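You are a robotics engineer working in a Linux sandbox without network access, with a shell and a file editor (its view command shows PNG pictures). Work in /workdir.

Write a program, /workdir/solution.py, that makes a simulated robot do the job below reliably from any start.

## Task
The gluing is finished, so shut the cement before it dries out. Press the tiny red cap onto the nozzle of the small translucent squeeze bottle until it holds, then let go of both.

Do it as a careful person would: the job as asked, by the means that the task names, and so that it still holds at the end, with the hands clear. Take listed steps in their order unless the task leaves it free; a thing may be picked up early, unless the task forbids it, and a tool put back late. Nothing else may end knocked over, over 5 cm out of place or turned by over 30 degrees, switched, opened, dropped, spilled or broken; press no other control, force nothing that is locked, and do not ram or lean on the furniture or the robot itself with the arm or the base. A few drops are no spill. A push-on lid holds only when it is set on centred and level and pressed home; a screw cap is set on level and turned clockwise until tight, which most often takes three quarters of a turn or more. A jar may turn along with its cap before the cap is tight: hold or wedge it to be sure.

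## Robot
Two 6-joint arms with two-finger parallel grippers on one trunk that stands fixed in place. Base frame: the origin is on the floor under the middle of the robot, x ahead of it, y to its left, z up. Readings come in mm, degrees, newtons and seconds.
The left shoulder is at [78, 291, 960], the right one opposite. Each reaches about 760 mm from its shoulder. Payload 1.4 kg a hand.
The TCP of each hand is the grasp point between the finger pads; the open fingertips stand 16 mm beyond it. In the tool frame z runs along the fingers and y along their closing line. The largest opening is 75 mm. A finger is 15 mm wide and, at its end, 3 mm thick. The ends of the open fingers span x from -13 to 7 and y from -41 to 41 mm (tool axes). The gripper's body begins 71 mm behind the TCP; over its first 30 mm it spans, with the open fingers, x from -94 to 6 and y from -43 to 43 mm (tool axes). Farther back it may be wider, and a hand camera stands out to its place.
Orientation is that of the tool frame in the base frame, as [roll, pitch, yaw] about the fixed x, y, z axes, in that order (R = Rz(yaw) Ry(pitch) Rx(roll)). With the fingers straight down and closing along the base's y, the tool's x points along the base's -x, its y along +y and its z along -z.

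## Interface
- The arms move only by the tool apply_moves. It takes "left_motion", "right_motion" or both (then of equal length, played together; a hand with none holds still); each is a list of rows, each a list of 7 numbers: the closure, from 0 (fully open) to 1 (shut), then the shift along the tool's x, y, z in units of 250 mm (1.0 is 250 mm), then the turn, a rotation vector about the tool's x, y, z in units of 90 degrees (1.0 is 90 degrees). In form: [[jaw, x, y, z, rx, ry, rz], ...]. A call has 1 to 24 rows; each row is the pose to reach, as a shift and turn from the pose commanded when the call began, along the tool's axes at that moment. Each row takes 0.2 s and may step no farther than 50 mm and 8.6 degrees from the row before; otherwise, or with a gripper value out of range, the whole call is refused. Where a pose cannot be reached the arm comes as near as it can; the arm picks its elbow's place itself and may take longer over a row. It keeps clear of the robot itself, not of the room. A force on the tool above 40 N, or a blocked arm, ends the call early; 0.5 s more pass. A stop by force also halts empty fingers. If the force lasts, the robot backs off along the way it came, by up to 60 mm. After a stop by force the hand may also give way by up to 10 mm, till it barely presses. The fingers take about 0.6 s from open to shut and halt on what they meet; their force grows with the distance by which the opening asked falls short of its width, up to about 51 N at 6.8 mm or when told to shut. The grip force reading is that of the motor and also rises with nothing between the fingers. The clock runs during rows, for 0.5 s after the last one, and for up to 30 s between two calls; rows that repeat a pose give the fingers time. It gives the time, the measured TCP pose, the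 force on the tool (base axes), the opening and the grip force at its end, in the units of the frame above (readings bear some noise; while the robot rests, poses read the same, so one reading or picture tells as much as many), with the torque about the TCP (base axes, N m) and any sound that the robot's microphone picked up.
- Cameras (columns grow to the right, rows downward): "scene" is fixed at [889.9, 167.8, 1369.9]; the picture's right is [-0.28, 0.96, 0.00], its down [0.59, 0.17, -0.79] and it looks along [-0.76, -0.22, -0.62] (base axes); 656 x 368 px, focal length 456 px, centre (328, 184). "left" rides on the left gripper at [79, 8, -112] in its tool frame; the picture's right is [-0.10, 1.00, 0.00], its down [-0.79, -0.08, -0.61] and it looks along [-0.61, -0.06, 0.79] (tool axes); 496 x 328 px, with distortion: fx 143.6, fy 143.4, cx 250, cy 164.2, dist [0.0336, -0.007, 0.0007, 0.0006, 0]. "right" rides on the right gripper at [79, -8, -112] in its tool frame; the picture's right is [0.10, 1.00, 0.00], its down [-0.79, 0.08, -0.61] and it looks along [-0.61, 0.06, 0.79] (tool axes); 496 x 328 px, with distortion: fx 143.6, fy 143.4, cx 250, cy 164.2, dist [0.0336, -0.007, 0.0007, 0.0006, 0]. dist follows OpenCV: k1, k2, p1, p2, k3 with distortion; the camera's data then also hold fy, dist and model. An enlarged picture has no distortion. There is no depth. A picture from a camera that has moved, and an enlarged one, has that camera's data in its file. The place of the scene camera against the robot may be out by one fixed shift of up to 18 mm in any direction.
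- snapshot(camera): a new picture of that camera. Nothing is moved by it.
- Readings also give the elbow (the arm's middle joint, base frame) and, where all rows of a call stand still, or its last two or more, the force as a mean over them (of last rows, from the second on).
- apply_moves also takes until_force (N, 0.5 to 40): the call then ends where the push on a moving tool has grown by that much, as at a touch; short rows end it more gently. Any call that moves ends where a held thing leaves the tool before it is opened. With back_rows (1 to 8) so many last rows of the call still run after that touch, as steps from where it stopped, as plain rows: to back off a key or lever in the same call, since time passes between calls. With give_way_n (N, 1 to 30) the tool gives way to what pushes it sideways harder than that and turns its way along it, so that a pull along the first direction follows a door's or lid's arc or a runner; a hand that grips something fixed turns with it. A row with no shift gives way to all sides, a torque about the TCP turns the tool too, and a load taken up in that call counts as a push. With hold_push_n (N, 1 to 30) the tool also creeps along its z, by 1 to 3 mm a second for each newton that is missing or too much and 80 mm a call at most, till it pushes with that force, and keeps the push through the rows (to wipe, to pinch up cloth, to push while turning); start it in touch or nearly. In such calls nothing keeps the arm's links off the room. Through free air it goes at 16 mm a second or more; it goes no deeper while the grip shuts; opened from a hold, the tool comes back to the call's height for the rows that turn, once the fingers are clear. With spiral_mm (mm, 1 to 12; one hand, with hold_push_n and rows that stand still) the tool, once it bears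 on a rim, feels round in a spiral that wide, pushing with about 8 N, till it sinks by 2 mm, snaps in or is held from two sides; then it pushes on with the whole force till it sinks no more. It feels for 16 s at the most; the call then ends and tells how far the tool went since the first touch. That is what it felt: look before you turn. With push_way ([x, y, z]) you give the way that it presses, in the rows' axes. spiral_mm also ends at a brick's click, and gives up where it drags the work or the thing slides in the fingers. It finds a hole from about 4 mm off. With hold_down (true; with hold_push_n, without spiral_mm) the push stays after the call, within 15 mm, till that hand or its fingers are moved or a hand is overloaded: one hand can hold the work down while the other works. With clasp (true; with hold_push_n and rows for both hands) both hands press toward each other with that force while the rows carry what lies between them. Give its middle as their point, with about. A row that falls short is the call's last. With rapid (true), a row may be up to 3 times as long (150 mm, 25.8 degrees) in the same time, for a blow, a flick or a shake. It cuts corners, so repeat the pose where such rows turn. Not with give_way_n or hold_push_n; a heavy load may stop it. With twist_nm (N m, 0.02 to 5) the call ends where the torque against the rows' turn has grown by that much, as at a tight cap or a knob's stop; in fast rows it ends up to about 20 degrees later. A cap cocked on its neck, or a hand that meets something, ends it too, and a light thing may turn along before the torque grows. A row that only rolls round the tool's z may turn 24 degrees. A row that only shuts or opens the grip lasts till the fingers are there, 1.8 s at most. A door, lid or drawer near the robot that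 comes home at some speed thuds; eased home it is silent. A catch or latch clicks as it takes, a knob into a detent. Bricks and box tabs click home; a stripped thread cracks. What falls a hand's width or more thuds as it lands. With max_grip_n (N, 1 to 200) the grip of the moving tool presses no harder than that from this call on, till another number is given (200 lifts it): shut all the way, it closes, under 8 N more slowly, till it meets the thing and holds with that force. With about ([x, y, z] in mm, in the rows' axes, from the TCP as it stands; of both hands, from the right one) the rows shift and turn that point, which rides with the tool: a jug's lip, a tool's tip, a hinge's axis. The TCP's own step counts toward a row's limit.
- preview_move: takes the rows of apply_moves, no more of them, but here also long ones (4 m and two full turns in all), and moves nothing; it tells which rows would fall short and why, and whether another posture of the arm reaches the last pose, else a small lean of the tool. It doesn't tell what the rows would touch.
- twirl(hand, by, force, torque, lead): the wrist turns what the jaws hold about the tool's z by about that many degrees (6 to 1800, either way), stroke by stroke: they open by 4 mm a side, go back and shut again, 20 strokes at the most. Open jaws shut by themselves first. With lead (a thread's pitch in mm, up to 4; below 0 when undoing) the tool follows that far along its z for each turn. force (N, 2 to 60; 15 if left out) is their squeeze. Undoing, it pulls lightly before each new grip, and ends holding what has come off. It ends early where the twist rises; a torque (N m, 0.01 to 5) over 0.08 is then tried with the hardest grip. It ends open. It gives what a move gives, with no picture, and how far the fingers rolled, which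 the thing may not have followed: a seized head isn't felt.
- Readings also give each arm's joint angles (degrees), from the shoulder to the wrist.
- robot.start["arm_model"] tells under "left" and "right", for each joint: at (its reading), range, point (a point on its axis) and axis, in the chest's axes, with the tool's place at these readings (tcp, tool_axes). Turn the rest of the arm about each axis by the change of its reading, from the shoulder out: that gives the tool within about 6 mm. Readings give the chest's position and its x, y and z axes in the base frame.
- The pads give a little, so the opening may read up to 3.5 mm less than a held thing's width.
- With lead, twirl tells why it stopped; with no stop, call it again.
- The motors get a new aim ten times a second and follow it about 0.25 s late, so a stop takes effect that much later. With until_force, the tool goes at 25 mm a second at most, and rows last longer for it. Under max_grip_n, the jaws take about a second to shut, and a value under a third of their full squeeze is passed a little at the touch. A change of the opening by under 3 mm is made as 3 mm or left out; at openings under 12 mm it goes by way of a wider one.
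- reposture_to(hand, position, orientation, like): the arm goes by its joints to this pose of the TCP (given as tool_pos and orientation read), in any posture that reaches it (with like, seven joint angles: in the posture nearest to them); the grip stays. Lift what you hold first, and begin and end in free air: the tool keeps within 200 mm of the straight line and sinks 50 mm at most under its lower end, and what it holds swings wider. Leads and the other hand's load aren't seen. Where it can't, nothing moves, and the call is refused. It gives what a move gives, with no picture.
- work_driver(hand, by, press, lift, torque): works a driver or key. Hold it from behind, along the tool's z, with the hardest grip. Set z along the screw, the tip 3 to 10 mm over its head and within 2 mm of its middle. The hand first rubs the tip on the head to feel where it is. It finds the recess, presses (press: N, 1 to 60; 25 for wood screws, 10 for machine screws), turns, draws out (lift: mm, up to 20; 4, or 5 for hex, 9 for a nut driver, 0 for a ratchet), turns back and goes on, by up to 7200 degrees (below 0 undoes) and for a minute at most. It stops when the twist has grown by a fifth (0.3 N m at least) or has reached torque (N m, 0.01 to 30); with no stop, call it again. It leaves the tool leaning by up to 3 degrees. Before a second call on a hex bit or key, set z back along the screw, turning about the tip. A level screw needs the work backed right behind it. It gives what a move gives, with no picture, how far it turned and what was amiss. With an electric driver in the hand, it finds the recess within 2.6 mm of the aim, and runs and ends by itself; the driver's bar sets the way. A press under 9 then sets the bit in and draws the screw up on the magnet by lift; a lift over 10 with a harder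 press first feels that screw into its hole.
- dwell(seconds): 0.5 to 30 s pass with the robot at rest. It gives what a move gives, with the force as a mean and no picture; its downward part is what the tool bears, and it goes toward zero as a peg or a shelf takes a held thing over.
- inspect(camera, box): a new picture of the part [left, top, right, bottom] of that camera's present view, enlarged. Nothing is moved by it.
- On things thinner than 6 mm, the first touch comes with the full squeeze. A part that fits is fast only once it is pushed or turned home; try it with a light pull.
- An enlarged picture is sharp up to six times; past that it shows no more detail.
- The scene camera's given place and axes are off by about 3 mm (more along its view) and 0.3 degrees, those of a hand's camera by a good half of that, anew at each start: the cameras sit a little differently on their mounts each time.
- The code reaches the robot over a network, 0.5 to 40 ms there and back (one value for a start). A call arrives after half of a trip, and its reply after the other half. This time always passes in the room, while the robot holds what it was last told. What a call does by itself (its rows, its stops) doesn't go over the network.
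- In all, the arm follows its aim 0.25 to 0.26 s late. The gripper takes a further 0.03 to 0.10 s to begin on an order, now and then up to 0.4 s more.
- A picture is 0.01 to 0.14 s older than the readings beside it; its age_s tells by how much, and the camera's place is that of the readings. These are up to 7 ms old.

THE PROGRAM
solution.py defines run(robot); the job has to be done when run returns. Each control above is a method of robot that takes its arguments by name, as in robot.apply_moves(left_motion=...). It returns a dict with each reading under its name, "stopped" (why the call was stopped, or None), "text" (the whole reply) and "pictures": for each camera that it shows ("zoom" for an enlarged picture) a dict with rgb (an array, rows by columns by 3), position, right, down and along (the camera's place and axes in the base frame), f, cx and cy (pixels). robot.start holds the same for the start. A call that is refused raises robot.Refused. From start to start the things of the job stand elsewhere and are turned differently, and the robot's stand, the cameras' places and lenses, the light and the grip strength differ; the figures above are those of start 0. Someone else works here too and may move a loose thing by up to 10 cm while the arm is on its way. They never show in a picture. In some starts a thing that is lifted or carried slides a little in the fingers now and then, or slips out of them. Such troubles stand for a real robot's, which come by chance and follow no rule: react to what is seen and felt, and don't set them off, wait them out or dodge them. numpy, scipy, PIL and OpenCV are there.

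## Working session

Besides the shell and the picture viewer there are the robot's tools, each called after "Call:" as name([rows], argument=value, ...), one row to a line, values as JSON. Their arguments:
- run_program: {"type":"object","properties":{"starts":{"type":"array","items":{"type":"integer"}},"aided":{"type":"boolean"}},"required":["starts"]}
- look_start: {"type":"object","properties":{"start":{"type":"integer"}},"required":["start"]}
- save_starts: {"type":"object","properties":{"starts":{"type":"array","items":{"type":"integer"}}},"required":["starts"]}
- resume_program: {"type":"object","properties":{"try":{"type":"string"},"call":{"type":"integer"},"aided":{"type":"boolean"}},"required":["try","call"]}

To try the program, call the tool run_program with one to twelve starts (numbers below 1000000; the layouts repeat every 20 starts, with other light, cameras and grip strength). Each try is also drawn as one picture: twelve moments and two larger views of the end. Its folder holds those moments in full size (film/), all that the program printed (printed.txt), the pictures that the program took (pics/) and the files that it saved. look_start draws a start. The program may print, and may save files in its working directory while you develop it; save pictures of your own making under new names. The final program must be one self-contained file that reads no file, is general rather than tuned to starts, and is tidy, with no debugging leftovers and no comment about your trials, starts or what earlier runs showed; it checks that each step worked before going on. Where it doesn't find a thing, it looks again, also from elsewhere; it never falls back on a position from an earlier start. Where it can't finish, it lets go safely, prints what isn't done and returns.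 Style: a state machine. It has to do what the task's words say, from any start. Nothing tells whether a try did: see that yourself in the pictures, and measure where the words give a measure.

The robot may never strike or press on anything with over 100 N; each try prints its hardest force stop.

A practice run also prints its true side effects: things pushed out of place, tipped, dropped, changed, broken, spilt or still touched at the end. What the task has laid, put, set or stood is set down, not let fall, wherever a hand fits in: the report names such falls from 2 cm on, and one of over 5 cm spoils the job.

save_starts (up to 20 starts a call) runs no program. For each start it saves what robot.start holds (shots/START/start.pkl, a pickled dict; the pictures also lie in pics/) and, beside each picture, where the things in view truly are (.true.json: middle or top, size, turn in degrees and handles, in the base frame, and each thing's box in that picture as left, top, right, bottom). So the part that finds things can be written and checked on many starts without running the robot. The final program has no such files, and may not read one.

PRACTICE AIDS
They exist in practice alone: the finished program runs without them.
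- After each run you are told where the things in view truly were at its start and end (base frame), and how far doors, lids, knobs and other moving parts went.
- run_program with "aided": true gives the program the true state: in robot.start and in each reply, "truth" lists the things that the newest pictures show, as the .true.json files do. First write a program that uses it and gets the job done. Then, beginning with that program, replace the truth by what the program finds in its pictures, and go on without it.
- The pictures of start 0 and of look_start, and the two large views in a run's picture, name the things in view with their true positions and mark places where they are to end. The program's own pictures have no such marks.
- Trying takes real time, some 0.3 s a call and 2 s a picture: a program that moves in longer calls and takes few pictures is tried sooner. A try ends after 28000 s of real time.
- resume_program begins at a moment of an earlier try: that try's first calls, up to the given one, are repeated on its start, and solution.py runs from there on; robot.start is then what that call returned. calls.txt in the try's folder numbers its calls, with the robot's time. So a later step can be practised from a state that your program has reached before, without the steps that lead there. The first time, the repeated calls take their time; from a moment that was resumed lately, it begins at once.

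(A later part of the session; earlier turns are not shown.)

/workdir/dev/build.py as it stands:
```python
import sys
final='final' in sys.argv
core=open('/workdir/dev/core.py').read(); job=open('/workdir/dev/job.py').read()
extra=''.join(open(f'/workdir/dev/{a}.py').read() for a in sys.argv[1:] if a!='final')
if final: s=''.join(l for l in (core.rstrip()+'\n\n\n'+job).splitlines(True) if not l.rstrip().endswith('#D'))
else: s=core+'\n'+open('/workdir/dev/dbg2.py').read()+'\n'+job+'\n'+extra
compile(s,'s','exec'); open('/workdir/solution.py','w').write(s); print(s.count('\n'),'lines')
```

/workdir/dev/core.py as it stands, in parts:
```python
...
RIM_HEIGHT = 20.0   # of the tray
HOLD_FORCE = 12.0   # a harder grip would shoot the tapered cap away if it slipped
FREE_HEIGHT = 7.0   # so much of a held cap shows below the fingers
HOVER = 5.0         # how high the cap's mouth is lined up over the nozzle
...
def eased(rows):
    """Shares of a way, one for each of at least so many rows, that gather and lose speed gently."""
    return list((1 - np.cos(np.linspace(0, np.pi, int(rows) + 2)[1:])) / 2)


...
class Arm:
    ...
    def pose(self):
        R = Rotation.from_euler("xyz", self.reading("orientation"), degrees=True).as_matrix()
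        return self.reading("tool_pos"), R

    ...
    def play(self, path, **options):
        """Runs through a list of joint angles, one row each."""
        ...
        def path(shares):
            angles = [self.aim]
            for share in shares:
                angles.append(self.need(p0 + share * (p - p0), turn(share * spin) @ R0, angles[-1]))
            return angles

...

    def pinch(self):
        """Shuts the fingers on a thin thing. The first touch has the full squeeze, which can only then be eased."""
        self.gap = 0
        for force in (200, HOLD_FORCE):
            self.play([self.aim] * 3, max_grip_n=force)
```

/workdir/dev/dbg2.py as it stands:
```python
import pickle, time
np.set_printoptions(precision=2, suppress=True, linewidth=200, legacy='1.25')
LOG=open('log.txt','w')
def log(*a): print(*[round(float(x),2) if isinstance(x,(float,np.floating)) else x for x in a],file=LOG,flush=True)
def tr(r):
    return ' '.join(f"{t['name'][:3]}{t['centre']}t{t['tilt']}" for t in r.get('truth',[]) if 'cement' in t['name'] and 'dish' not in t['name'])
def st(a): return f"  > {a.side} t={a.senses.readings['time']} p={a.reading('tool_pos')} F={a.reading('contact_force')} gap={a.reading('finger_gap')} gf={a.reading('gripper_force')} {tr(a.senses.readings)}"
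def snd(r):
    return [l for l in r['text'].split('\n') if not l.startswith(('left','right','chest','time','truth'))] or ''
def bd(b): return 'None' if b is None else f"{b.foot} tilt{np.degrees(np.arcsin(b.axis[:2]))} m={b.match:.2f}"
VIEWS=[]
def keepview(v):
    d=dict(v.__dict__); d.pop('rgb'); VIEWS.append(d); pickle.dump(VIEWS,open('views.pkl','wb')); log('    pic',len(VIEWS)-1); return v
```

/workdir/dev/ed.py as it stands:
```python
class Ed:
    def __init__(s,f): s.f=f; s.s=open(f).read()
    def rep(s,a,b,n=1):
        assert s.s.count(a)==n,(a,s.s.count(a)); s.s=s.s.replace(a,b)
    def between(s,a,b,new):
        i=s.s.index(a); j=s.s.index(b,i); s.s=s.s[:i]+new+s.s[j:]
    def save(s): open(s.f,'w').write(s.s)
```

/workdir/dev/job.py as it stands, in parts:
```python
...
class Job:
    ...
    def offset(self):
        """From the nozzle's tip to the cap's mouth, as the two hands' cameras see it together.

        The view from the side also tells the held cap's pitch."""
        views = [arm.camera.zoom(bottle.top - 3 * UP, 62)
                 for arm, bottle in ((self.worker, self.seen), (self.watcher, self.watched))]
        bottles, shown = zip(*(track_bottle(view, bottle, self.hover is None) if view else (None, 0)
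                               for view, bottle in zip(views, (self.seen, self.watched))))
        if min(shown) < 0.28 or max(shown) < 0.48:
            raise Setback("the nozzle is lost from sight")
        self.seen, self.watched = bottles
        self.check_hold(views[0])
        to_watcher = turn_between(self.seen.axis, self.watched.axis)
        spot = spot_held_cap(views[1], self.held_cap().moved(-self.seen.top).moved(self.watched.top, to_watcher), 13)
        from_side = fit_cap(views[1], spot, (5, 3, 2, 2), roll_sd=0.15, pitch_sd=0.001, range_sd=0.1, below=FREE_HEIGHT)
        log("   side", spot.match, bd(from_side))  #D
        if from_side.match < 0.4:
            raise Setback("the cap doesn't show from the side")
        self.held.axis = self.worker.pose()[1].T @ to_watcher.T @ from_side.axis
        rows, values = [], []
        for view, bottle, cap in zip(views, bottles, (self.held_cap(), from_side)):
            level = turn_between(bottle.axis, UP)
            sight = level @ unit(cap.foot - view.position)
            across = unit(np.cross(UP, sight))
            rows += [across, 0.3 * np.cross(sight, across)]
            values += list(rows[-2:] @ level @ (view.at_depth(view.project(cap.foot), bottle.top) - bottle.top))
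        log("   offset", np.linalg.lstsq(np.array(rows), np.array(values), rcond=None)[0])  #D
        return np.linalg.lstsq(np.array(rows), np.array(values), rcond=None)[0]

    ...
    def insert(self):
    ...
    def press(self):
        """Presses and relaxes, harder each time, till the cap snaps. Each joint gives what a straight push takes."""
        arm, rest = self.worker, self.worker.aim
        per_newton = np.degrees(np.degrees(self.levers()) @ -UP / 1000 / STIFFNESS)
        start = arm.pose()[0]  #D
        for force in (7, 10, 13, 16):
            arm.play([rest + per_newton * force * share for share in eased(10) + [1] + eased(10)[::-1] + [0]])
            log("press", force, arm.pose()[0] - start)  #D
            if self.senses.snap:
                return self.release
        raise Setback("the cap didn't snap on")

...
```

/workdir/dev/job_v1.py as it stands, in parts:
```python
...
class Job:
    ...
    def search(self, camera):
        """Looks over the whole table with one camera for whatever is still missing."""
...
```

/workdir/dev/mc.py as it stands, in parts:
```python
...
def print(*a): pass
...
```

```bash
cd /workdir; for s in 570 572; do echo == $s; grep -E "stopped short" -B6 runs/065_start$s/log.txt | cut -c1-260; done
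```

```text
== 570
landing [474.58 -37.91 765.33] -66.63 tilt 20.37
  > right t=156.8 p=[471.7 -44.3 881. ] F=[ 0.   0.6 -2.4] gap=7.8 gf=12.4 squ[363.0, 30.0, 791.0]t0 red[480.0, -45.0, 859.0]t96  
  > right t=161.1 p=[441.8 -47.7 873.7] F=[-4.9 -1.4  0.8] gap=7.8 gf=12.9 squ[363.0, 30.0, 791.0]t0 red[439.0, -45.0, 853.0]t65  
  > right t=165.5 p=[442.1 -57.6 892.7] F=[-5.8 -1.4 -0.1] gap=7.8 gf=12.7 squ[363.0, 30.0, 791.0]t0 red[434.0, -48.0, 877.0]t25  
  > right t=168.6 p=[476.6 -42.  794.8] F=[0.7 0.  0.2] gap=0.0 gf=14.9 squ[363.0, 30.0, 791.0]t0 red[414.0, 24.0, 754.0]t96 ['stopped in row 11 (right hand): the held thing left the tool; the commanded pose is now the measured one'] 
still   > right t=169.3 p=[476.4 -42.4 794.7] F=[-2.  -1.   0.9] gap=0.0 gf=14.9 squ[363.0, 30.0, 791.0]t0 red[414.0, 24.0, 754.0]t96
SETBACK the right arm stopped short 
--
    pic 71
   bottle left 0.89 [359.7   15.38 756.64] tilt[0.4  2.41] m=0.93
      bore 0.56 [-0.23 -1.08]
pose 0.0 lean 34.74
  > left t=328.4 p=[356.6  26.4 889.2] F=[0.1 2.6 1.1] gap=0.0 gf=31.5 squ[363.0, 30.0, 791.0]t0 red[319.0, 165.0, 754.0]t96 ['heard: thud', 'stopped in row 6 (left hand): the held thing left the tool; the commanded pose is now the measured one'] 
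still   > left t=329.2 p=[356.8  26.7 889.4] F=[-0.2 -0.4  0. ] gap=0.0 gf=31.5 squ[363.0, 30.0, 791.0]t0 red[327.0, 168.0, 754.0]t96
SETBACK the left arm stopped short 
--
   side 0.86 [361.06  44.35 864.92] tilt[-2.43 -9.03] m=0.91
   offset [0.22 0.29 6.37]
align [0.22 0.29 6.37] [-1.02  1.39] 0.26 [ 0.59 -0.24 -0.  ]
pose 0.0 lean 38.47
  > left t=607.1 p=[356.3  26.3 864.7] F=[-0.1 -0.8 -0.2] gap=0.0 gf=38.9 squ[363.0, 30.0, 791.0]t0 red[429.0, -65.0, 754.0]t96 ['stopped in row 9 (left hand): the held thing left the tool; the commanded pose is now the measured one'] 
still   > left t=607.9 p=[356.2  26.2 864.7] F=[-0.3 -0.3  0.5] gap=0.0 gf=38.7 squ[363.0, 30.0, 791.0]t0 red[429.0, -65.0, 754.0]t96
SETBACK the left arm stopped short 
--
  > right t=663.0 p=[429.8 -72.7 793.6] F=[ 0.3  0.  -2.7] gap=5.5 gf=13.5 squ[363.0, 30.0, 791.0]t0 red[424.0, -66.0, 771.0]t96  
STATE put_down
landing [552.61 -64.37 765.63] 25.64 tilt 22.26
  > right t=665.6 p=[432.2 -72.7 886.5] F=[ 0.3 -1.3 -1.7] gap=5.5 gf=12.6 squ[363.0, 30.0, 791.0]t0 red[427.0, -65.0, 863.0]t96  
  > right t=668.6 p=[448.1 -71.7 870.2] F=[ 0.1  0.6 -0.5] gap=0.0 gf=38.5 squ[363.0, 30.0, 791.0]t0 red[398.0, -55.0, 754.0]t96 ['heard: thud', 'stopped in row 11 (right hand): the held thing left the tool; the commanded pose is now the measured one'] 
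still   > right t=669.4 p=[448.2 -72.  870.2] F=[ 0.5 -1.   0.6] gap=0.0 gf=38.6 squ[363.0, 30.0, 791.0]t0 red[398.0, -55.0, 754.0]t96
SETBACK the right arm stopped short 
== 572
landing [559.79 -19.94 765.42] 86.58 tilt 9.33
  > left t=189.2 p=[532.3 -73.1 880.6] F=[-2.   1.  -1.7] gap=7.0 gf=7.9 squ[466.0, 8.0, 791.0]t0 red[536.0, -82.0, 867.0]t95  
  > left t=194.0 p=[498.1 -41.4 878.9] F=[ 7.2 -3.6  0.3] gap=7.0 gf=8.5 squ[466.0, 8.0, 791.0]t0 red[496.0, -49.0, 864.0]t76  
  > left t=198.7 p=[495.8 -26.8 889.3] F=[ 0.8 -1.2 -0.3] gap=7.0 gf=8.2 squ[466.0, 8.0, 791.0]t0 red[490.0, -36.0, 876.0]t39  
  > left t=201.5 p=[510.5 -17.2 891.3] F=[-3.8  0.7 -0.3] gap=0.0 gf=15.4 squ[466.0, 8.0, 791.0]t0 red[711.0, 27.0, 754.0]t96 ['heard: thud', 'stopped in row 12 (left hand): the held thing left the tool; the commanded pose is now the measured one'] 
still   > left t=202.2 p=[510.  -17.4 891.7] F=[ 1.7 -1.   0.5] gap=0.0 gf=14.9 squ[466.0, 8.0, 791.0]t0 red[703.0, -30.0, 754.0]t96
SETBACK the left arm stopped short 
```

```bash
cd /workdir; cat dev/slides.py; python3 - <<'EOF'
import glob,re,collections
tot=collections.defaultdict(lambda:[0,0,0,0.0,[]])
for d in sorted(glob.glob('runs/0[3-6]*_start*')):
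    try: L=open(d+'/log.txt').read().splitlines()
    except: continue
    run=int(d.split('/')[1][:3]); n=0; held=0; last=None; grips=0
    for l in L:
        m=re.match(r'\s+> (\w+) t=([\d.]+).*gap=([\d.]+) gf=([\d.]+)',l)
        if m:
            t,g,f=float(m[2]),float(m[3]),float(m[4])
            if last is not None and 4<g<13 and f>3: held+=t-last
            last=t
            if 'left the tool' in l and g<3.0 or ('left the tool' in l and f<1): n+=1
    T=tot[run]; T[0]+=1; T[1]+=n; T[2]+=n>0; T[3]+=held
    if n: T[4].append((d.split('start')[1],n))
for r,T in tot.items(): print(r,T[0],'tries',T[1],'slips',round(T[3]),'s held',T[4])
EOF
```

```text
import glob,re,sys,numpy as np
n=0
for d in sorted(glob.glob('runs/0*_start*')):
    r=int(d[5:8])
    if r<int(sys.argv[1]) or r in (40,42,44): continue
    try: L=open(d+'/log.txt').read()
    except: continue
    if 'hold [' not in L: continue
    n+=1; ev=[]; first=True
    for l in L.splitlines():
        if l.startswith('STATE grasp'): first=True
        m=re.match(r'hold \[(.*?)\] \[(.*?)\]',l)
        if m:
            dlt=np.array(m[2].split(),float)
            if np.linalg.norm(dlt)>(3.2 if first else 1.2): ev.append(('F' if first else '')+str(round(np.linalg.norm(dlt),1)))
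            first=False
        if 'left the tool' in l and 'DROPPED' not in l: ev.append('OUT' if float(re.search(r'gf=([\d.]+)',l)[1])<1 or float(re.search(r'gap=([\d.]+)',l)[1])<1 else 'false')
    if ev: print(d[5:],int(d.split('start')[1])%20,ev)
print(n)
30 12 tries 0 slips 461 s held []
32 1 tries 0 slips 0 s held []
33 12 tries 0 slips 394 s held []
34 12 tries 0 slips 405 s held []
35 12 tries 0 slips 417 s held []
37 6 tries 2 slips 343 s held [('128', 1), ('129', 1)]
38 8 tries 0 slips 387 s held []
39 8 tries 1 slips 271 s held [('169', 1)]
40 10 tries 2 slips 399 s held [('132', 1), ('9', 1)]
41 12 tries 1 slips 449 s held [('242', 1)]
42 4 tries 1 slips 51 s held [('221', 1)]
43 12 tries 0 slips 603 s held []
44 3 tries 0 slips 0 s held []
45 12 tries 0 slips 597 s held []
46 8 tries 0 slips 296 s held []
47 12 tries 0 slips 405 s held []
48 12 tries 0 slips 945 s held []
49 12 tries 3 slips 1127 s held [('393', 2), ('398', 1)]
50 12 tries 1 slips 927 s held [('410', 1)]
51 12 tries 1 slips 443 s held [('32', 1)]
52 12 tries 0 slips 437 s held []
53 12 tries 0 slips 493 s held []
54 12 tries 1 slips 983 s held [('488', 1)]
56 2 tries 0 slips 36 s held []
58 12 tries 1 slips 404 s held [('508', 1)]
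59 6 tries 0 slips 0 s held []
60 4 tries 0 slips 0 s held []
61 12 tries 3 slips 595 s held [('355', 1), ('481', 1), ('485', 1)]
62 3 tries 0 slips 0 s held []
63 12 tries 1 slips 409 s held [('355', 1)]
64 1 tries 0 slips 39 s held []
65 12 tries 5 slips 1074 s held [('570', 4), ('572', 1)]
```

```bash
cd /workdir; grep -E "^\s+> |PINCH|^hold|^STATE|SETBACK" runs/065_start570/log.txt | awk '/PINCH/{p=1} p{print} /SETBACK|STATE survey/{p=0}' | sed -E 's/ F=\[[^]]*\]//; s/squ\[[^]]*\]t0 //' | cut -c1-150 | sed -n 1,140p
```

```text
PINCH 0 7.0 13.3
  > right t=30.3 p=[599.7 -86.4 787.5] gap=7.0 gf=12.4 red[602.0, -88.0, 764.0]t3  
hold [ 9.5  -0.08 17.9 ] [ 0.47 -0.25  0.34] 1.95 [600.54 -84.47 767.35] tilt[ 1.95 -6.2 ] m=0.86
STATE carry
  > right t=32.1 p=[601.8 -86.1 828.2] gap=7.0 gf=13.2 red[604.0, -87.0, 805.0]t3  
  > right t=36.3 p=[563.3 -56.1 832.8] gap=7.0 gf=12.9 red[561.0, -54.0, 809.0]t27  
  > right t=40.5 p=[549.7 -36.4 841.8] gap=6.2 gf=9.9 red[545.0, -27.0, 818.0]t44  
  > right t=41.4 p=[549.  -36.8 843. ] gap=22.2 gf=0.1 red[546.0, -35.0, 754.0]t96  
SETBACK test drop 
PINCH 0 12.1 11.8
  > right t=90.6 p=[538.4 -33.6 784.6] gap=12.1 gf=11.6 red[536.0, -40.0, 765.0]t94  
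STATE put_down
  > right t=95.0 p=[537.5 -34.2 897.3] gap=12.1 gf=12.4 red[531.0, -43.0, 876.0]t94  
  > right t=99.3 p=[488.2 -49.  883.4] gap=12.1 gf=12.5 red[484.0, -55.0, 865.0]t92  
  > right t=103.7 p=[460.7 -80.6 883.6] gap=12.1 gf=12.2 red[459.0, -84.0, 867.0]t94  
  > right t=106.4 p=[492.1 -61.9 797.7] gap=12.1 gf=12.1 red[490.0, -66.0, 782.0]t95  
  > right t=110.8 p=[496.5 -58.8 769.3] gap=12.1 gf=12.3 red[494.0, -63.0, 754.0]t96  
  > right t=112.7 p=[495.2 -59.4 770.8] gap=39.8 gf=0.1 red[484.0, -43.0, 754.0]t96  
STATE survey
PINCH 0 7.8 12.9
  > right t=153.1 p=[470.8 -44.5 791.6] gap=7.8 gf=12.6 red[478.0, -46.0, 770.0]t96  
STATE put_down
  > right t=156.8 p=[471.7 -44.3 881. ] gap=7.8 gf=12.4 red[480.0, -45.0, 859.0]t96  
  > right t=161.1 p=[441.8 -47.7 873.7] gap=7.8 gf=12.9 red[439.0, -45.0, 853.0]t65  
  > right t=165.5 p=[442.1 -57.6 892.7] gap=7.8 gf=12.7 red[434.0, -48.0, 877.0]t25  
  > right t=168.6 p=[476.6 -42.  794.8] gap=0.0 gf=14.9 red[414.0, 24.0, 754.0]t96 ['stopped in row 11 (right hand): the held thing left the tool; the
SETBACK the right arm stopped short 
PINCH 0 7.4 12.9
  > right t=254.3 p=[408.9  16.4 787.3] gap=7.4 gf=12.4 red[408.0, 20.0, 768.0]t98  
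STATE put_down
  > right t=257.8 p=[389.8  -0.3 884.2] gap=7.4 gf=12.9 red[388.0, 5.0, 865.0]t98  
  > right t=262.2 p=[382.  -42.9 880.1] gap=7.4 gf=12.4 red[380.0, -40.0, 862.0]t86  
  > right t=266.5 p=[376.5 -58.5 887.6] gap=7.4 gf=12.8 red[371.0, -57.0, 870.0]t61  
  > right t=270.9 p=[395.3 -53.2 895.1] gap=7.4 gf=12.9 red[387.0, -48.0, 879.0]t35  
  > right t=275.2 p=[440.7 -56.4 888.9] gap=7.4 gf=12.3 red[433.0, -47.0, 872.0]t24  
  > right t=278.2 p=[474.6 -38.9 795.5] gap=7.4 gf=13.2 red[468.0, -32.0, 780.0]t24  
  > right t=282.5 p=[476.3 -37.1 771.9] gap=7.4 gf=12.8 red[469.0, -30.0, 757.0]t23  
  > right t=284.5 p=[477.3 -37.4 773.8] gap=39.4 gf=0.0 red[471.0, -33.0, 756.0]t0  
STATE survey
PINCH 0 6.2 12.5
  > left t=318.6 p=[465.1 -27.8 791.6] gap=6.2 gf=12.6 red[469.0, -26.0, 768.0]t1  
hold [ 8.67  0.3  19.32] [1.02 1.13 1.  ] 1.21 [466.6  -30.52 770.65] tilt[-0.36  0.86] m=0.71
STATE carry
  > left t=321.4 p=[466.3 -29.6 877.7] gap=6.2 gf=12.3 red[470.0, -28.0, 855.0]t1  
  > left t=325.3 p=[340.5  42.7 897.9] gap=6.2 gf=12.7 red[347.0, 47.0, 876.0]t2  
hold [ 8.66 -0.02 19.45] [-0.01 -0.32  0.13] 2.25 [342.09  40.65 876.77] tilt[2.27 1.18] m=0.72
  > left t=328.4 p=[356.6  26.4 889.2] gap=0.0 gf=31.5 red[319.0, 165.0, 754.0]t96 ['heard: thud', 'stopped in row 6 (left hand): the held thing left 
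SETBACK the left arm stopped short 
PINCH 0 8.2 12.1
  > left t=452.4 p=[323.5 165.5 796.4] gap=8.2 gf=10.0 red[326.0, 167.0, 777.0]t99  
STATE put_down
  > left t=456.5 p=[325.1 166.4 886.1] gap=8.2 gf=9.3 red[326.0, 167.0, 867.0]t99  
  > left t=460.2 p=[411.4  85.4 913.3] gap=8.2 gf=9.4 red[413.0, 87.0, 895.0]t99  
  > left t=464.0 p=[444.   -8.2 893. ] gap=8.2 gf=9.7 red[445.0, -6.0, 874.0]t99  
  > left t=467.2 p=[471.8 -32.5 796.3] gap=8.2 gf=9.3 red[473.0, -30.0, 777.0]t99  
  > left t=471.5 p=[473.1 -33.9 772.8] gap=8.2 gf=9.4 red[474.0, -31.0, 754.0]t98  
  > left t=473.5 p=[470.3 -31.7 774.6] gap=40.2 gf=0.1 red[474.0, -30.0, 754.0]t96  
STATE survey
PINCH 0 7.4 12.9
  > right t=515.2 p=[460.2 -35.6 794.5] gap=7.4 gf=12.7 red[468.0, -34.0, 772.0]t95  
STATE put_down
  > right t=518.9 p=[462.5 -35.1 882. ] gap=7.4 gf=12.3 red[470.0, -33.0, 859.0]t95  
  > right t=523.7 p=[432.8 -45.2 880.8] gap=7.4 gf=12.3 red[430.0, -41.0, 859.0]t63  
  > right t=528.5 p=[441.4 -55.1 893.2] gap=7.4 gf=12.5 red[434.0, -45.0, 876.0]t23  
  > right t=531.4 p=[474.5 -38.8 795.2] gap=7.0 gf=12.0 red[468.0, -32.0, 778.0]t19  
  > right t=535.8 p=[478.4 -36.  772.8] gap=7.0 gf=11.2 red[471.0, -29.0, 757.0]t18  
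  > right t=537.7 p=[482.7 -35.  775. ] gap=40.2 gf=0.1 red[472.0, -32.0, 756.0]t0  
STATE survey
PINCH 0 7.0 12.7
  > left t=575.7 p=[464.2 -28.  792.3] gap=7.0 gf=12.5 red[468.0, -29.0, 770.0]t1  
hold [ 9.    0.17 16.78] [-0.48  0.81 -0.37] 0.55 [466.26 -31.72 773.74] tilt[-0.31  3.27] m=0.77
STATE carry
  > left t=578.3 p=[465.8 -29.3 879.2] gap=7.0 gf=12.4 red[470.0, -30.0, 857.0]t2  
  > left t=581.9 p=[338.5  42.1 897.2] gap=7.0 gf=12.0 red[346.0, 46.0, 877.0]t2  
hold [ 9.19  0.15 16.99] [ 0.2  -0.02  0.21] 0.16 [340.84  40.14 878.13] tilt[ 0.86 -0.02] m=0.76
  > left t=585.6 p=[354.6  26.9 886. ] gap=7.0 gf=12.0 red[362.0, 29.0, 866.0]t2  
STATE watch
  > right t=589.8 p=[ 345.9 -220.4  935.8] gap=0.0 gf=12.6 red[362.0, 29.0, 866.0]t2  
  > right t=593.8 p=[ 355.2 -102.9  923.1] gap=0.0 gf=12.7 red[362.0, 29.0, 866.0]t2  
  > right t=596.6 p=[ 349.2 -106.2  905.2] gap=0.0 gf=12.3 red[362.0, 29.0, 866.0]t2  
STATE align
  > left t=601.0 p=[355.6  27.7 871.6] gap=7.0 gf=12.3 red[363.0, 29.0, 851.0]t3  
hold [ 9.19  0.21 17.03] [0.   0.06 0.04] 0.07 [358.71  24.58 852.76] tilt[-1.33  3.5 ] m=0.83
  > left t=604.0 p=[355.7  27.9 866.1] gap=7.0 gf=11.9 red[363.0, 31.0, 846.0]t0  
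hold [ 8.99  0.14 17.1 ] [-0.21 -0.07  0.07] 0.28 [358.24  25.27 847.13] tilt[-1.6   4.07] m=0.84
  > left t=607.1 p=[356.3  26.3 864.7] gap=0.0 gf=38.9 red[429.0, -65.0, 754.0]t96 ['stopped in row 9 (left hand): the held thing left the tool; the c
SETBACK the left arm stopped short 
PINCH 0 5.5 13.0
  > right t=663.0 p=[429.8 -72.7 793.6] gap=5.5 gf=13.5 red[424.0, -66.0, 771.0]t96  
STATE put_down
  > right t=665.6 p=[432.2 -72.7 886.5] gap=5.5 gf=12.6 red[427.0, -65.0, 863.0]t96  
  > right t=668.6 p=[448.1 -71.7 870.2] gap=0.0 gf=38.5 red[398.0, -55.0, 754.0]t96 ['heard: thud', 'stopped in row 11 (right hand): the held thing le
SETBACK the right arm stopped short 
PINCH 0 8.2 12.7
  > right t=710.6 p=[388.8 -48.4 788.5] gap=8.2 gf=12.3 red[393.0, -58.0, 770.0]t97  
STATE put_down
  > right t=713.5 p=[391.8 -47.6 881.4] gap=8.2 gf=12.7 red[396.0, -56.0, 862.0]t97  
  > right t=718.0 p=[398.7 -68.7 893.2] gap=8.2 gf=12.6 red[406.0, -75.0, 876.0]t99  
  > right t=722.6 p=[431.1 -74.8 894.1] gap=8.2 gf=12.2 red[439.0, -77.0, 878.0]t100  
  > right t=727.1 p=[466.6 -49.4 894.1] gap=8.2 gf=12.8 red[470.0, -50.0, 877.0]t99  
  > right t=729.9 p=[496.1 -27.9 797. ] gap=8.2 gf=12.9 red[499.0, -28.0, 779.0]t99  
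  > right t=734.3 p=[499.2 -24.7 770.4] gap=8.2 gf=12.1 red[502.0, -26.0, 754.0]t96  
  > right t=736.2 p=[499.1 -25.2 772.1] gap=40.2 gf=0.1 red[502.0, -26.0, 754.0]t96  
STATE survey
PINCH 0 6.6 12.2
  > left t=777.4 p=[491.3 -20.8 791.7] gap=6.6 gf=11.8 red[501.0, -26.0, 770.0]t94  
STATE put_down
  > left t=780.9 p=[489.7 -19.7 878.1] gap=6.2 gf=10.8 red[499.0, -24.0, 857.0]t93  
  > left t=784.7 p=[467.9 -10.5 861. ] gap=6.2 gf=11.1 red[477.0, -4.0, 844.0]t57  
  > left t=788.9 p=[435.1 -13.5 891. ] gap=6.2 gf=11.1 red[448.0, -3.0, 883.0]t10  
  > left t=792.6 p=[461.  -42.3 794.5] gap=6.2 gf=11.4 red[472.0, -33.0, 786.0]t10  
  > left t=797.0 p=[462.1 -41.3 764.6] gap=6.2 gf=10.6 red[474.0, -31.0, 757.0]t9  
  > left t=798.9 p=[461.8 -42.1 765.6] gap=40.6 gf=0.1 red[473.0, -32.0, 756.0]t0  
STATE survey
PINCH 0 7.4 12.3
  > right t=840.2 p=[464.6 -30.6 793.3] gap=7.4 gf=13.1 red[470.0, -35.0, 773.0]t2  
hold [ 7.29 -0.1  17.4 ] [-0.07 -0.3  -0.27] 2.12 [466.56 -27.6  774.78] tilt[ 2.91 -6.25] m=0.77
STATE carry
  > right t=843.1 p=[466.6 -29.9 880.3] gap=7.0 gf=10.8 red[472.0, -33.0, 857.0]t3  
  > right t=845.5 p=[341.6  21.4 897.9] gap=7.0 gf=11.1 red[352.0, 14.0, 875.0]t9  
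hold [ 8.55 -0.26 18.24] [ 1.26 -0.16  0.84] 2.37 [343.61  22.43 877.88] tilt[-1.02  1.58] m=0.87
  > right t=848.7 p=[353.9  38.  894.8] gap=7.0 gf=10.3 red[362.0, 34.0, 871.0]t1  
STATE watch
  > left t=852.3 p=[309.1 239.7 911.3] gap=0.0 gf=18.7 red[362.0, 34.0, 871.0]t1  
  > left t=855.6 p=[312.6 167.5 844. ] gap=0.0 gf=18.7 red[362.0, 34.0, 871.0]t1  
  > left t=859.2 p=[344.5 169.1 861.4] gap=0.0 gf=18.8 red[362.0, 34.0, 870.0]t1  
STATE align
  > right t=863.3 p=[352.6  36.5 876.9] gap=7.0 gf=10.8 red[361.0, 32.0, 853.0]t0  
hold [ 8.58 -0.24 18.26] [0.03 0.02 0.02] 0.41 [353.89  40.46 857.16] tilt[ 1.17 -6.94] m=0.76
  > right t=866.7 p=[354.5  35.5 868.1] gap=7.0 gf=10.4 red[363.0, 32.0, 844.0]t1  
hold [ 8.51 -0.26 18.26] [-0.07 -0.02  0.  ] 0.1 [355.88  39.47 848.4 ] tilt[ 0.5  -7.23] m=0.84
STATE insert
  > right t=870.4 p=[354.4  34.  858.8] gap=7.0 gf=11.7 red[363.0, 30.0, 835.0]t1  
hold [ 8.48 -0.26 18.34] [-0.03  0.01  0.08] 0.28 [355.51  37.79 838.98] tilt[ 1.47 -6.8 ] m=0.67
STATE press
  > right t=876.0 p=[354.6  34.4 857.4] gap=7.0 gf=10.7 red[363.0, 30.0, 834.0]t0 ['heard: snap'] 
STATE release
  > right t=877.2 p=[354.7  34.3 857.4] gap=39.8 gf=0.0 red[363.0, 30.0, 834.0]t0  
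  > right t=878.3 p=[355.   34.7 861.7] gap=39.8 gf=0.1 red[363.0, 30.0, 834.0]t0  
  > right t=879.7 p=[353.5  33.4 874.7] gap=39.8 gf=0.1 red[363.0, 30.0, 834.0]t0  
```

```bash
cd /workdir; python3 dev/slides.py 43 | cut -c1-120
```

```text
045_start337 17 ['4.4']
046_start355 15 ['5.1', 'false']
047_start372 12 ['7.9']
049_start393 13 ['5.2', 'OUT', 'OUT']
049_start395 15 ['4.3', '4.2']
049_start398 18 ['OUT', 'false']
050_start393 13 ['7.2', '5.0', '5.3', '5.1', '6.3', '5.2', '5.6', '5.5', '5.9', '6.2', '4.3']
050_start395 15 ['5.1', '5.7', '5.7', '4.9', '5.1', '4.8', '4.3']
050_start410 10 ['OUT']
051_start32 12 ['OUT']
054_start481 1 ['7.0', '5.0', '1.4', '1.6', '1.3', '3.7', '6.2', '6.2', '6.3', '6.2', '6.1']
054_start485 5 ['6.7']
054_start488 8 ['OUT']
054_start499 19 ['6.1', '5.3', '5.2', '5.4']
056_start1000 0 ['3.1']
058_start508 8 ['OUT']
058_start518 18 ['3.9']
061_start355 15 ['OUT']
061_start481 1 ['F3.3', 'OUT']
061_start485 5 ['OUT', 'false']
063_start355 15 ['OUT']
065_start561 1 ['3.8']
065_start570 10 ['OUT', 'OUT', 'OUT', 'OUT', '1.5']
065_start572 12 ['OUT']
065_start575 15 ['5.3', '5.5', '5.6', '8.0']
178
```

```bash
cd /workdir
cat > dev/outs.py <<'EOF'
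import glob,re,sys,numpy as np
for d in sorted(glob.glob('runs/0*_start*')):
    r=int(d[5:8])
    if r<int(sys.argv[1]): continue
    try: L=open(d+'/log.txt').read().splitlines()
    except: continue
    prev=None
    for i,l in enumerate(L):
        m=re.match(r'\s+> (\w+) t=([\d.]+) p=\[(.*?)\].*gap=([\d.]+) gf=([\d.]+)',l)
        if not m: continue
        if 'left the tool' in l:
            out=float(m[4])<1 or float(m[5])<1
            end=None
            for k in L[i:i+12]:
                c=re.search(r'red\[(.*?)\]',k)
                if c: end=np.array(c[1].split(','),float)
            p=np.array(m[3].split(),float)
            print(d[5:],'OUT' if out else 'false',m[1],'t',m[2],'before gap/gf',prev,'hand',p.round(),'cap',end,'dist',None if end is None else round(np.linalg.norm((end-p)[:2])))
        if 4<float(m[4])<13: prev=(m[4],m[5])
EOF
python3 dev/outs.py 30
```

```text
037_start128 OUT right t 139.8 before gap/gf ('6.6', '24.3') hand [585.   9. 784.] cap [640.  30. 834.] dist 59
037_start129 OUT left t 166.2 before gap/gf ('7.5', '22.6') hand [572.  48. 903.] cap [677. -46. 754.] dist 141
039_start169 OUT left t 30.4 before gap/gf ('7.4', '25.1') hand [596. -85. 874.] cap [737. -65. 754.] dist 143
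040_start132 OUT right t 49.7 before gap/gf ('6.9', '39.5') hand [ 561. -128.  807.] cap None dist None
040_start9 OUT left t 68.8 before gap/gf ('6.7', '43.5') hand [595. -84. 816.] cap None dist None
041_start220 false right t 52.9 before gap/gf ('6.6', '4.9') hand [336.  47. 877.] cap [ 250. -296.  987.] dist 354
041_start242 OUT right t 34.1 before gap/gf ('7.5', '10.7') hand [459.   1. 894.] cap [448. -82. 754.] dist 83
042_start221 OUT right t 45.8 before gap/gf ('7.2', '5.3') hand [568. -50. 772.] cap [574. -50. 756.] dist 6
042_start5 false right t 48.9 before gap/gf ('7.6', '7.0') hand [ 571. -122.  775.] cap [ 574. -122.  756.] dist 3
046_start355 false right t 64.2 before gap/gf ('5.3', '40.9') hand [ 530. -107.  857.] cap [ 255. -297.  978.] dist 335
049_start393 OUT left t 223.9 before gap/gf ('6.7', '18.8') hand [332. 267. 988.] cap [266. 222. 756.] dist 79
049_start393 OUT right t 260.5 before gap/gf ('7.4', '24.8') hand [473.  -7. 890.] cap [226. 286. 754.] dist 383
049_start398 OUT right t 102.4 before gap/gf ('5.8', '7.8') hand [414.  -9. 894.] cap [563.  41. 754.] dist 157
049_start398 false right t 145.0 before gap/gf ('4.3', '0.1') hand [564.  36. 773.] cap [ 260. -298.  981.] dist 452
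050_start410 OUT right t 35.1 before gap/gf ('7.5', '11.2') hand [585. -78. 859.] cap [575. -66. 756.] dist 16
051_start32 OUT right t 36.0 before gap/gf ('7.1', '18.8') hand [ 566. -127.  866.] cap [ 543. -105.  754.] dist 31
054_start488 OUT left t 154.3 before gap/gf ('6.7', '40.8') hand [516. -62. 841.] cap [464. -74. 754.] dist 53
058_start508 OUT right t 39.9 before gap/gf ('6.6', '43.2') hand [634. -48. 873.] cap [773. -35. 754.] dist 140
061_start355 OUT right t 45.2 before gap/gf ('7.6', '9.2') hand [602. -92. 807.] cap [566. -38. 754.] dist 65
061_start481 OUT right t 43.8 before gap/gf ('7.8', '10.0') hand [403. -33. 896.] cap [538. 196. 754.] dist 266
061_start485 OUT right t 35.1 before gap/gf ('6.2', '5.1') hand [ 565. -122.  853.] cap [ 601. -107.  754.] dist 39
061_start485 false right t 147.4 before gap/gf ('6.2', '46.0') hand [442. -60. 775.] cap [443. -64. 861.] dist 4
063_start355 OUT right t 47.0 before gap/gf ('7.3', '9.6') hand [ 513. -114.  896.] cap [565. -62. 754.] dist 73
065_start570 OUT right t 168.6 before gap/gf ('7.8', '12.7') hand [477. -42. 795.] cap [414.  24. 754.] dist 91
065_start570 OUT left t 328.4 before gap/gf ('6.2', '12.7') hand [357.  26. 889.] cap [327. 168. 754.] dist 145
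065_start570 OUT left t 607.1 before gap/gf ('7.0', '11.9') hand [356.  26. 865.] cap [429. -65. 754.] dist 117
065_start570 OUT right t 668.6 before gap/gf ('5.5', '12.6') hand [448. -72. 870.] cap [398. -55. 754.] dist 53
065_start572 OUT left t 201.5 before gap/gf ('7.0', '8.2') hand [510. -17. 891.] cap [707. -26. 754.] dist 197
```

```bash
cd /workdir; cp dev/job.py dev/job_v13.py; cp dev/core.py dev/core_v13.py; python3 - <<'EOF'
import sys; sys.path.insert(0,'dev')
from ed import Ed
e=Ed('dev/core.py')
e.rep('''HOLD_FORCE = 12.0   # a harder grip would shoot the tapered cap away if it slipped
''','''LIGHT_GRIP = 4.0    # for carrying: a harder grip would shoot the tapered cap away if it slipped
FIRM_GRIP = 14.0    # for pressing
''')
e.rep('''    def pinch(self):
        """Shuts the fingers on a thin thing. The first touch has the full squeeze, which can only then be eased."""
        self.gap = 0
        for force in (200, HOLD_FORCE):
            self.play([self.aim] * 3, max_grip_n=force)''','''    def squeeze(self, force):
        self.gap = 0
        self.play([self.aim] * 3, max_grip_n=force)

    def pinch(self):
        """Shuts the fingers on a thin thing. The first touch has the full squeeze, which can only then be eased."""
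        self.squeeze(200)
        self.squeeze(LIGHT_GRIP)''')
e.save()
e=Ed('dev/job.py')
e.rep('''        start = arm.pose()[0]  #D
''','''        start = arm.pose()[0]  #D
        arm.squeeze(FIRM_GRIP)
''')
e.rep('''        self.watched = bottle
        return self.align if''','''        self.watched = bottle
        self.worker.squeeze(LIGHT_GRIP)
        return self.align if''')
e.save()
EOF
python3 dev/build.py
```

```text
1345 lines
```

Call:
run_program(starts=[570,572,355,481,485,393,508,488,410,398,169,242], aided=true)

```text
start 570: the program ran to its end; ended at 97 s after 62 calls; force stops 0; side effects: none; picture: runs/066_start570/film.png
truly, at the start (base frame, mm): squeeze bottle of plastic cement middle [363.0, 30.0, 791.0], turned -114.0 degrees; square yellow-rimmed tray middle [504.0, 310.0, 760.0], turned -42.0 degrees; red cap of the cement bottle middle [608.0, -85.0, 756.0], turned -45.0 degrees
truly, at the end (base frame, mm): squeeze bottle of plastic cement middle [363.0, 31.0, 791.0], turned -114.0 degrees; red cap of the cement bottle middle [363.0, 31.0, 834.0], turned -21.0 degrees; square yellow-rimmed tray middle [504.0, 310.0, 760.0], turned -42.0 degrees; sponge middle [375.0, 658.0, 769.0]
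The cap is pressed onto the bottle.

start 572: the program ran to its end; ended at 83 s after 54 calls; force stops 0; side effects: none; picture: runs/066_start572/film.png
truly, at the start (base frame, mm): squeeze bottle of plastic cement middle [466.0, 8.0, 791.0], turned 62.0 degrees; square yellow-rimmed tray middle [469.0, 275.0, 760.0], turned -42.0 degrees
truly, at the end (base frame, mm): squeeze bottle of plastic cement middle [465.0, 8.0, 791.0], turned 62.0 degrees; square yellow-rimmed tray middle [469.0, 275.0, 760.0], turned -42.0 degrees; red cap of the cement bottle middle [465.0, 8.0, 834.0], turned -30.0 degrees; sponge middle [339.0, 622.0, 769.0]; mobile phone middle [612.0, 429.0, 754.0], turned 23.0 degrees
The cap is pressed onto the bottle.

start 355: the program ran to its end; ended at 88 s after 58 calls; force stops 0; side effects: none; picture: runs/066_start355/film.png
truly, at the start (base frame, mm): squeeze bottle of plastic cement middle [530.0, -102.0, 791.0], turned 80.0 degrees; red cap of the cement bottle middle [608.0, -85.0, 756.0], turned -45.0 degrees; square yellow-rimmed tray middle [504.0, 310.0, 760.0], turned -42.0 degrees
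truly, at the end (base frame, mm): squeeze bottle of plastic cement middle [531.0, -101.0, 791.0], turned 80.0 degrees; square yellow-rimmed tray middle [504.0, 310.0, 760.0], turned -42.0 degrees; red cap of the cement bottle middle [531.0, -101.0, 834.0], turned -53.0 degrees; sponge middle [375.0, 658.0, 769.0]
The cap is pressed onto the bottle.

start 481: the program ran to its end; ended at 83 s after 56 calls; force stops 0; side effects: none; picture: runs/066_start481/film.png
truly, at the start (base frame, mm): squeeze bottle of plastic cement middle [409.0, -22.0, 791.0], turned 127.0 degrees; red cap of the cement bottle middle [573.0, -49.0, 756.0], turned -45.0 degrees; square yellow-rimmed tray middle [469.0, 346.0, 760.0], turned -42.0 degrees
truly, at the end (base frame, mm): squeeze bottle of plastic cement middle [410.0, -22.0, 791.0], turned 127.0 degrees; square yellow-rimmed tray middle [469.0, 346.0, 760.0], turned -42.0 degrees; red cap of the cement bottle middle [410.0, -22.0, 834.0], turned -41.0 degrees
The cap is pressed onto the bottle.

start 485: the program ran to its end; ended at 95 s after 66 calls; force stops 0; side effects: none; picture: runs/066_start485/film.png
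truly, at the start (base frame, mm): squeeze bottle of plastic cement middle [368.0, 53.0, 791.0], turned -22.0 degrees; square yellow-rimmed tray middle [469.0, 275.0, 760.0], turned -42.0 degrees; red cap of the cement bottle middle [573.0, -120.0, 756.0], turned -45.0 degrees
truly, at the end (base frame, mm): squeeze bottle of plastic cement middle [369.0, 53.0, 791.0], turned -22.0 degrees; red cap of the cement bottle middle [369.0, 53.0, 834.0], turned -14.0 degrees; square yellow-rimmed tray middle [469.0, 275.0, 760.0], turned -42.0 degrees; sponge middle [339.0, 622.0, 769.0]; mobile phone middle [612.0, 429.0, 754.0], turned 23.0 degrees
The cap is pressed onto the bottle.

start 393: the program ran to its end; ended at 93 s after 57 calls; force stops 0; side effects: none; picture: runs/066_start393/film.png
truly, at the start (base frame, mm): squeeze bottle of plastic cement middle [513.0, -103.0, 791.0], turned -153.0 degrees; square yellow-rimmed tray middle [469.0, 275.0, 760.0], turned -42.0 degrees
truly, at the end (base frame, mm): squeeze bottle of plastic cement middle [514.0, -103.0, 791.0], turned -153.0 degrees; square yellow-rimmed tray middle [469.0, 275.0, 760.0], turned -42.0 degrees; red cap of the cement bottle middle [514.0, -103.0, 834.0], turned -18.0 degrees; sponge middle [339.0, 622.0, 769.0]; mobile phone middle [612.0, 429.0, 754.0], turned 23.0 degrees
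The cap is pressed onto the bottle.

start 508: the program ran to its end; ended at 96 s after 62 calls; force stops 0; side effects: none; picture: runs/066_start508/film.png
truly, at the start (base frame, mm): squeeze bottle of plastic cement middle [639.0, 30.0, 791.0], turned 175.0 degrees; square yellow-rimmed tray middle [539.0, 346.0, 760.0], turned -42.0 degrees
truly, at the end (base frame, mm): squeeze bottle of plastic cement middle [640.0, 30.0, 791.0], turned 175.0 degrees; square yellow-rimmed tray middle [539.0, 346.0, 760.0], turned -42.0 degrees
truly, parts that move: thumb key of the lighter slides from 0 (shut) to 5 (open) mm: -0 at the start, -0 to -0 on the way, -0 at the end
The cap is pressed onto the bottle.

start 488: the program ran to its end; ended at 98 s after 64 calls; force stops 0; side effects: none; picture: runs/066_start488/film.png
truly, at the start (base frame, mm): squeeze bottle of plastic cement middle [639.0, 30.0, 791.0], turned 175.0 degrees; square yellow-rimmed tray middle [540.0, 346.0, 760.0], turned -42.0 degrees; red cap of the cement bottle middle [643.0, -49.0, 756.0], turned -45.0 degrees
truly, at the end (base frame, mm): squeeze bottle of plastic cement middle [639.0, 30.0, 791.0], turned 175.0 degrees; square yellow-rimmed tray middle [540.0, 346.0, 760.0], turned -42.0 degrees
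truly, parts that move: thumb key of the lighter slides from 0 (shut) to 5 (open) mm: -0 at the start, -0 to -0 on the way, -0 at the end
The cap is pressed onto the bottle.

start 410: the program ran to its end; ended at 94 s after 64 calls; force stops 0; side effects: none; picture: runs/066_start410/film.png
truly, at the start (base frame, mm): squeeze bottle of plastic cement middle [363.0, 31.0, 791.0], turned -114.0 degrees; square yellow-rimmed tray middle [504.0, 311.0, 760.0], turned -42.0 degrees; red cap of the cement bottle middle [608.0, -85.0, 756.0], turned -45.0 degrees
truly, at the end (base frame, mm): squeeze bottle of plastic cement middle [363.0, 31.0, 791.0], turned -114.0 degrees; red cap of the cement bottle middle [363.0, 31.0, 834.0], turned -22.0 degrees; square yellow-rimmed tray middle [504.0, 311.0, 760.0], turned -42.0 degrees; sponge middle [375.0, 658.0, 769.0]
The cap is pressed onto the bottle.

start 398: the program ran to its end; ended at 87 s after 59 calls; force stops 0; side effects: none; picture: runs/066_start398/film.png
truly, at the start (base frame, mm): squeeze bottle of plastic cement middle [320.0, 127.0, 791.0], turned -2.0 degrees; square yellow-rimmed tray middle [433.0, 381.0, 760.0], turned -42.0 degrees; red cap of the cement bottle middle [537.0, -14.0, 756.0], turned -45.0 degrees
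truly, at the end (base frame, mm): squeeze bottle of plastic cement middle [321.0, 128.0, 791.0], turned -2.0 degrees; red cap of the cement bottle middle [321.0, 128.0, 834.0], turned -18.0 degrees; square yellow-rimmed tray middle [433.0, 381.0, 760.0], turned -42.0 degrees
The cap is pressed onto the bottle.

start 169: the program ran to its end; ended at 98 s after 61 calls; force stops 0; side effects: none; picture: runs/066_start169/film.png
truly, at the start (base frame, mm): squeeze bottle of plastic cement middle [613.0, 101.0, 791.0], turned 117.0 degrees; square yellow-rimmed tray middle [504.0, 310.0, 760.0], turned -42.0 degrees; red cap of the cement bottle middle [608.0, -85.0, 756.0], turned -45.0 degrees
truly, at the end (base frame, mm): squeeze bottle of plastic cement middle [614.0, 101.0, 791.0], turned 117.0 degrees; square yellow-rimmed tray middle [504.0, 310.0, 760.0], turned -42.0 degrees; red cap of the cement bottle middle [614.0, 101.0, 834.0], turned -33.0 degrees; sponge middle [375.0, 658.0, 769.0]
The cap is pressed onto the bottle.

start 242: the program ran to its end; ended at 94 s after 64 calls; force stops 0; side effects: none; picture: runs/066_start242/film.png
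truly, at the start (base frame, mm): squeeze bottle of plastic cement middle [475.0, 2.0, 791.0], turned -86.0 degrees; square yellow-rimmed tray middle [469.0, 346.0, 760.0], turned -42.0 degrees; red cap of the cement bottle middle [573.0, -49.0, 756.0], turned -45.0 degrees
truly, at the end (base frame, mm): squeeze bottle of plastic cement middle [476.0, 2.0, 791.0], turned -86.0 degrees; square yellow-rimmed tray middle [469.0, 346.0, 760.0], turned -42.0 degrees; red cap of the cement bottle middle [476.0, 2.0, 834.0], turned -37.0 degrees
truly, parts that move: thumb key of the lighter slides from 0 (shut) to 5 (open) mm: -0 at the start, -0 to -0 on the way, -0 at the end
The cap is pressed onto the bottle.
```

```bash
cd /workdir; for d in runs/066_*; do echo -n "${d#runs/} "; grep -E "PINCH" $d/log.txt | tr '\n' ' '; grep -E "^\s+> " $d/log.txt | sed -nE 's/.*gap=([0-9.]+) gf=([0-9.]+).*/\1:\2/p' | awk -F: '$1>4&&$1<13{printf "%s ",$0}'; echo; done | cut -c1-230; python3 dev/slides.py 66; cat dev/stat.py | head -40
```

```text
066_start169 PINCH 0 7.6 6.3 6.9:52.7 7.6:6.3 7.8:4.2 7.8:3.9 7.8:4.8 7.8:4.1 7.8:3.9 7.8:4.0 7.8:4.0 7.8:3.8 7.3:13.1 7.3:14.0 7.3:13.3 
066_start242 PINCH 0 7.8 6.2 6.8:49.9 7.8:6.2 7.8:5.8 7.8:6.0 7.8:5.9 7.8:6.5 7.8:6.0 7.8:6.2 7.8:6.5 7.8:6.2 7.8:5.7 7.5:13.3 7.5:13.4 
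066_start355 PINCH 0 7.6 7.1 6.9:57.6 7.6:7.1 7.6:7.5 7.6:7.3 7.6:7.0 7.6:7.6 7.6:7.5 7.6:7.0 7.6:7.2 7.6:7.0 7.6:10.4 7.6:10.5 
066_start393 PINCH 0 6.4 6.2 5.8:57.6 6.4:6.2 6.4:7.1 6.4:5.8 6.1:5.6 6.1:5.1 6.1:5.7 6.1:5.0 6.1:5.5 5.8:10.0 6.1:10.7 6.4:12.2 
066_start398 PINCH 0 7.6 7.3 6.8:54.8 7.6:7.3 7.6:7.0 7.6:7.2 7.6:6.7 7.6:7.2 7.6:6.9 7.6:7.0 7.6:6.9 7.6:6.5 7.2:15.2 7.2:14.1 
066_start410 PINCH 0 7.4 6.3 6.6:49.5 7.4:6.3 7.4:5.7 7.4:6.3 7.4:6.0 7.4:5.9 7.4:6.0 7.4:6.6 7.4:5.8 7.4:5.8 7.4:6.1 7.2:5.1 6.9:13.2 6.9:13.6 
066_start481 PINCH 0 7.8 6.3 6.9:53.1 7.8:6.3 7.8:6.2 7.8:6.5 6.5:5.9 6.5:5.9 6.5:5.5 6.5:6.2 6.5:5.7 6.3:14.2 6.1:14.6 
066_start485 PINCH 0 6.8 6.6 6.2:56.9 6.8:6.6 6.8:6.8 6.8:6.1 7.0:6.5 7.0:6.7 7.0:6.5 7.0:6.4 7.0:6.7 7.0:6.7 7.0:6.9 7.0:6.7 6.8:10.3 6.8:10.2 
066_start488 PINCH 0 7.4 6.3 6.7:52.3 7.4:6.3 7.4:5.9 7.4:5.6 7.4:6.2 7.4:5.8 7.4:5.6 7.4:5.8 7.4:5.1 7.4:5.6 7.0:14.0 7.0:13.4 
066_start508 PINCH 0 7.0 6.2 6.3:52.3 7.0:6.2 7.2:3.9 7.2:4.0 7.2:3.6 7.2:4.3 7.2:3.8 7.2:3.9 7.2:3.3 7.2:4.2 6.8:13.2 6.6:12.3 
066_start570 PINCH 0 7.8 5.5 7.0:50.3 7.8:5.5 7.8:6.3 7.8:3.1 6.2:36.3 6.6:7.8 6.6:7.0 6.6:7.2 6.6:6.9 6.6:7.4 6.6:7.7 6.2:13.9 6.2:14.0 6.2:13.7 
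066_start572 PINCH 0 7.3 6.9 6.5:52.9 7.3:6.9 7.3:6.2 7.5:4.5 7.5:3.4 7.5:4.0 7.5:4.0 7.5:4.2 7.5:4.6 7.0:13.1 7.0:13.2 
066_start393 13 ['2.5']
066_start481 1 ['3.9']
066_start570 10 ['2.9']
12
import glob,re,sys,numpy as np
np.set_printoptions(precision=1,suppress=True)
num=lambda s:np.array(s.replace(',',' ').split(),float)
for f in sorted(sum([glob.glob(f'runs/{int(a):03d}_*/log.txt') for a in sys.argv[1:]],[]),key=lambda f:(f[:8],int(f.split('start')[1].split('/')[0]))):
    T=open(f).read(); L=T.split('\n'); G=lambda p:[l for l in L if l.startswith(p)]
    H=np.array([num(l[6:].split(']')[0]) for l in G('hold')]); 
    if not len(H): print(f,'no hold'); continue
    slide=max([np.linalg.norm(h) for h in np.diff(H,axis=0)]+[0]); rot=max(float(re.search(r'\] ([\d.]+) \[',l).group(1)) for l in G('hold')[1:] or G('hold'))
    red=re.findall(r'red\[(.*?)\]t(\d+)',T); squ=re.findall(r'squ\[(.*?)\]t(\d+)',T)
    m=lambda p,k=None:min([float(l.split('m=')[1]) if k is None else float(l.split()[k]) for l in G(p)] or [9])
    print(f.split('/')[1].replace('start',''),'l',G('plan')[-1][6:].split()[3][:2],f"g{len(G('grasp'))} a{len(G('align'))} i{len(G('insert'))}",(G('press') or ['x -'])[-1].split()[1]+'N',f'slide {slide:.1f} {rot:.0f}',
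      'hold',m('hold'),'side',m('   side'),'trk',m('   track',1),'ins',num(G('insert')[-1][8:-1]) if G('insert') else '', 'end',red[-1][0].split(',')[2] if red else '','t'+red[-1][1] if red else '','bt',max([int(t) for _,t in squ]+[0]),'v',*[l.split()[1] for l in G('verify')],*[l[8:30] for l in G('SETBACK')])
```

```bash
cd /workdir; python3 dev/build.py x13
```

```text
1361 lines
```

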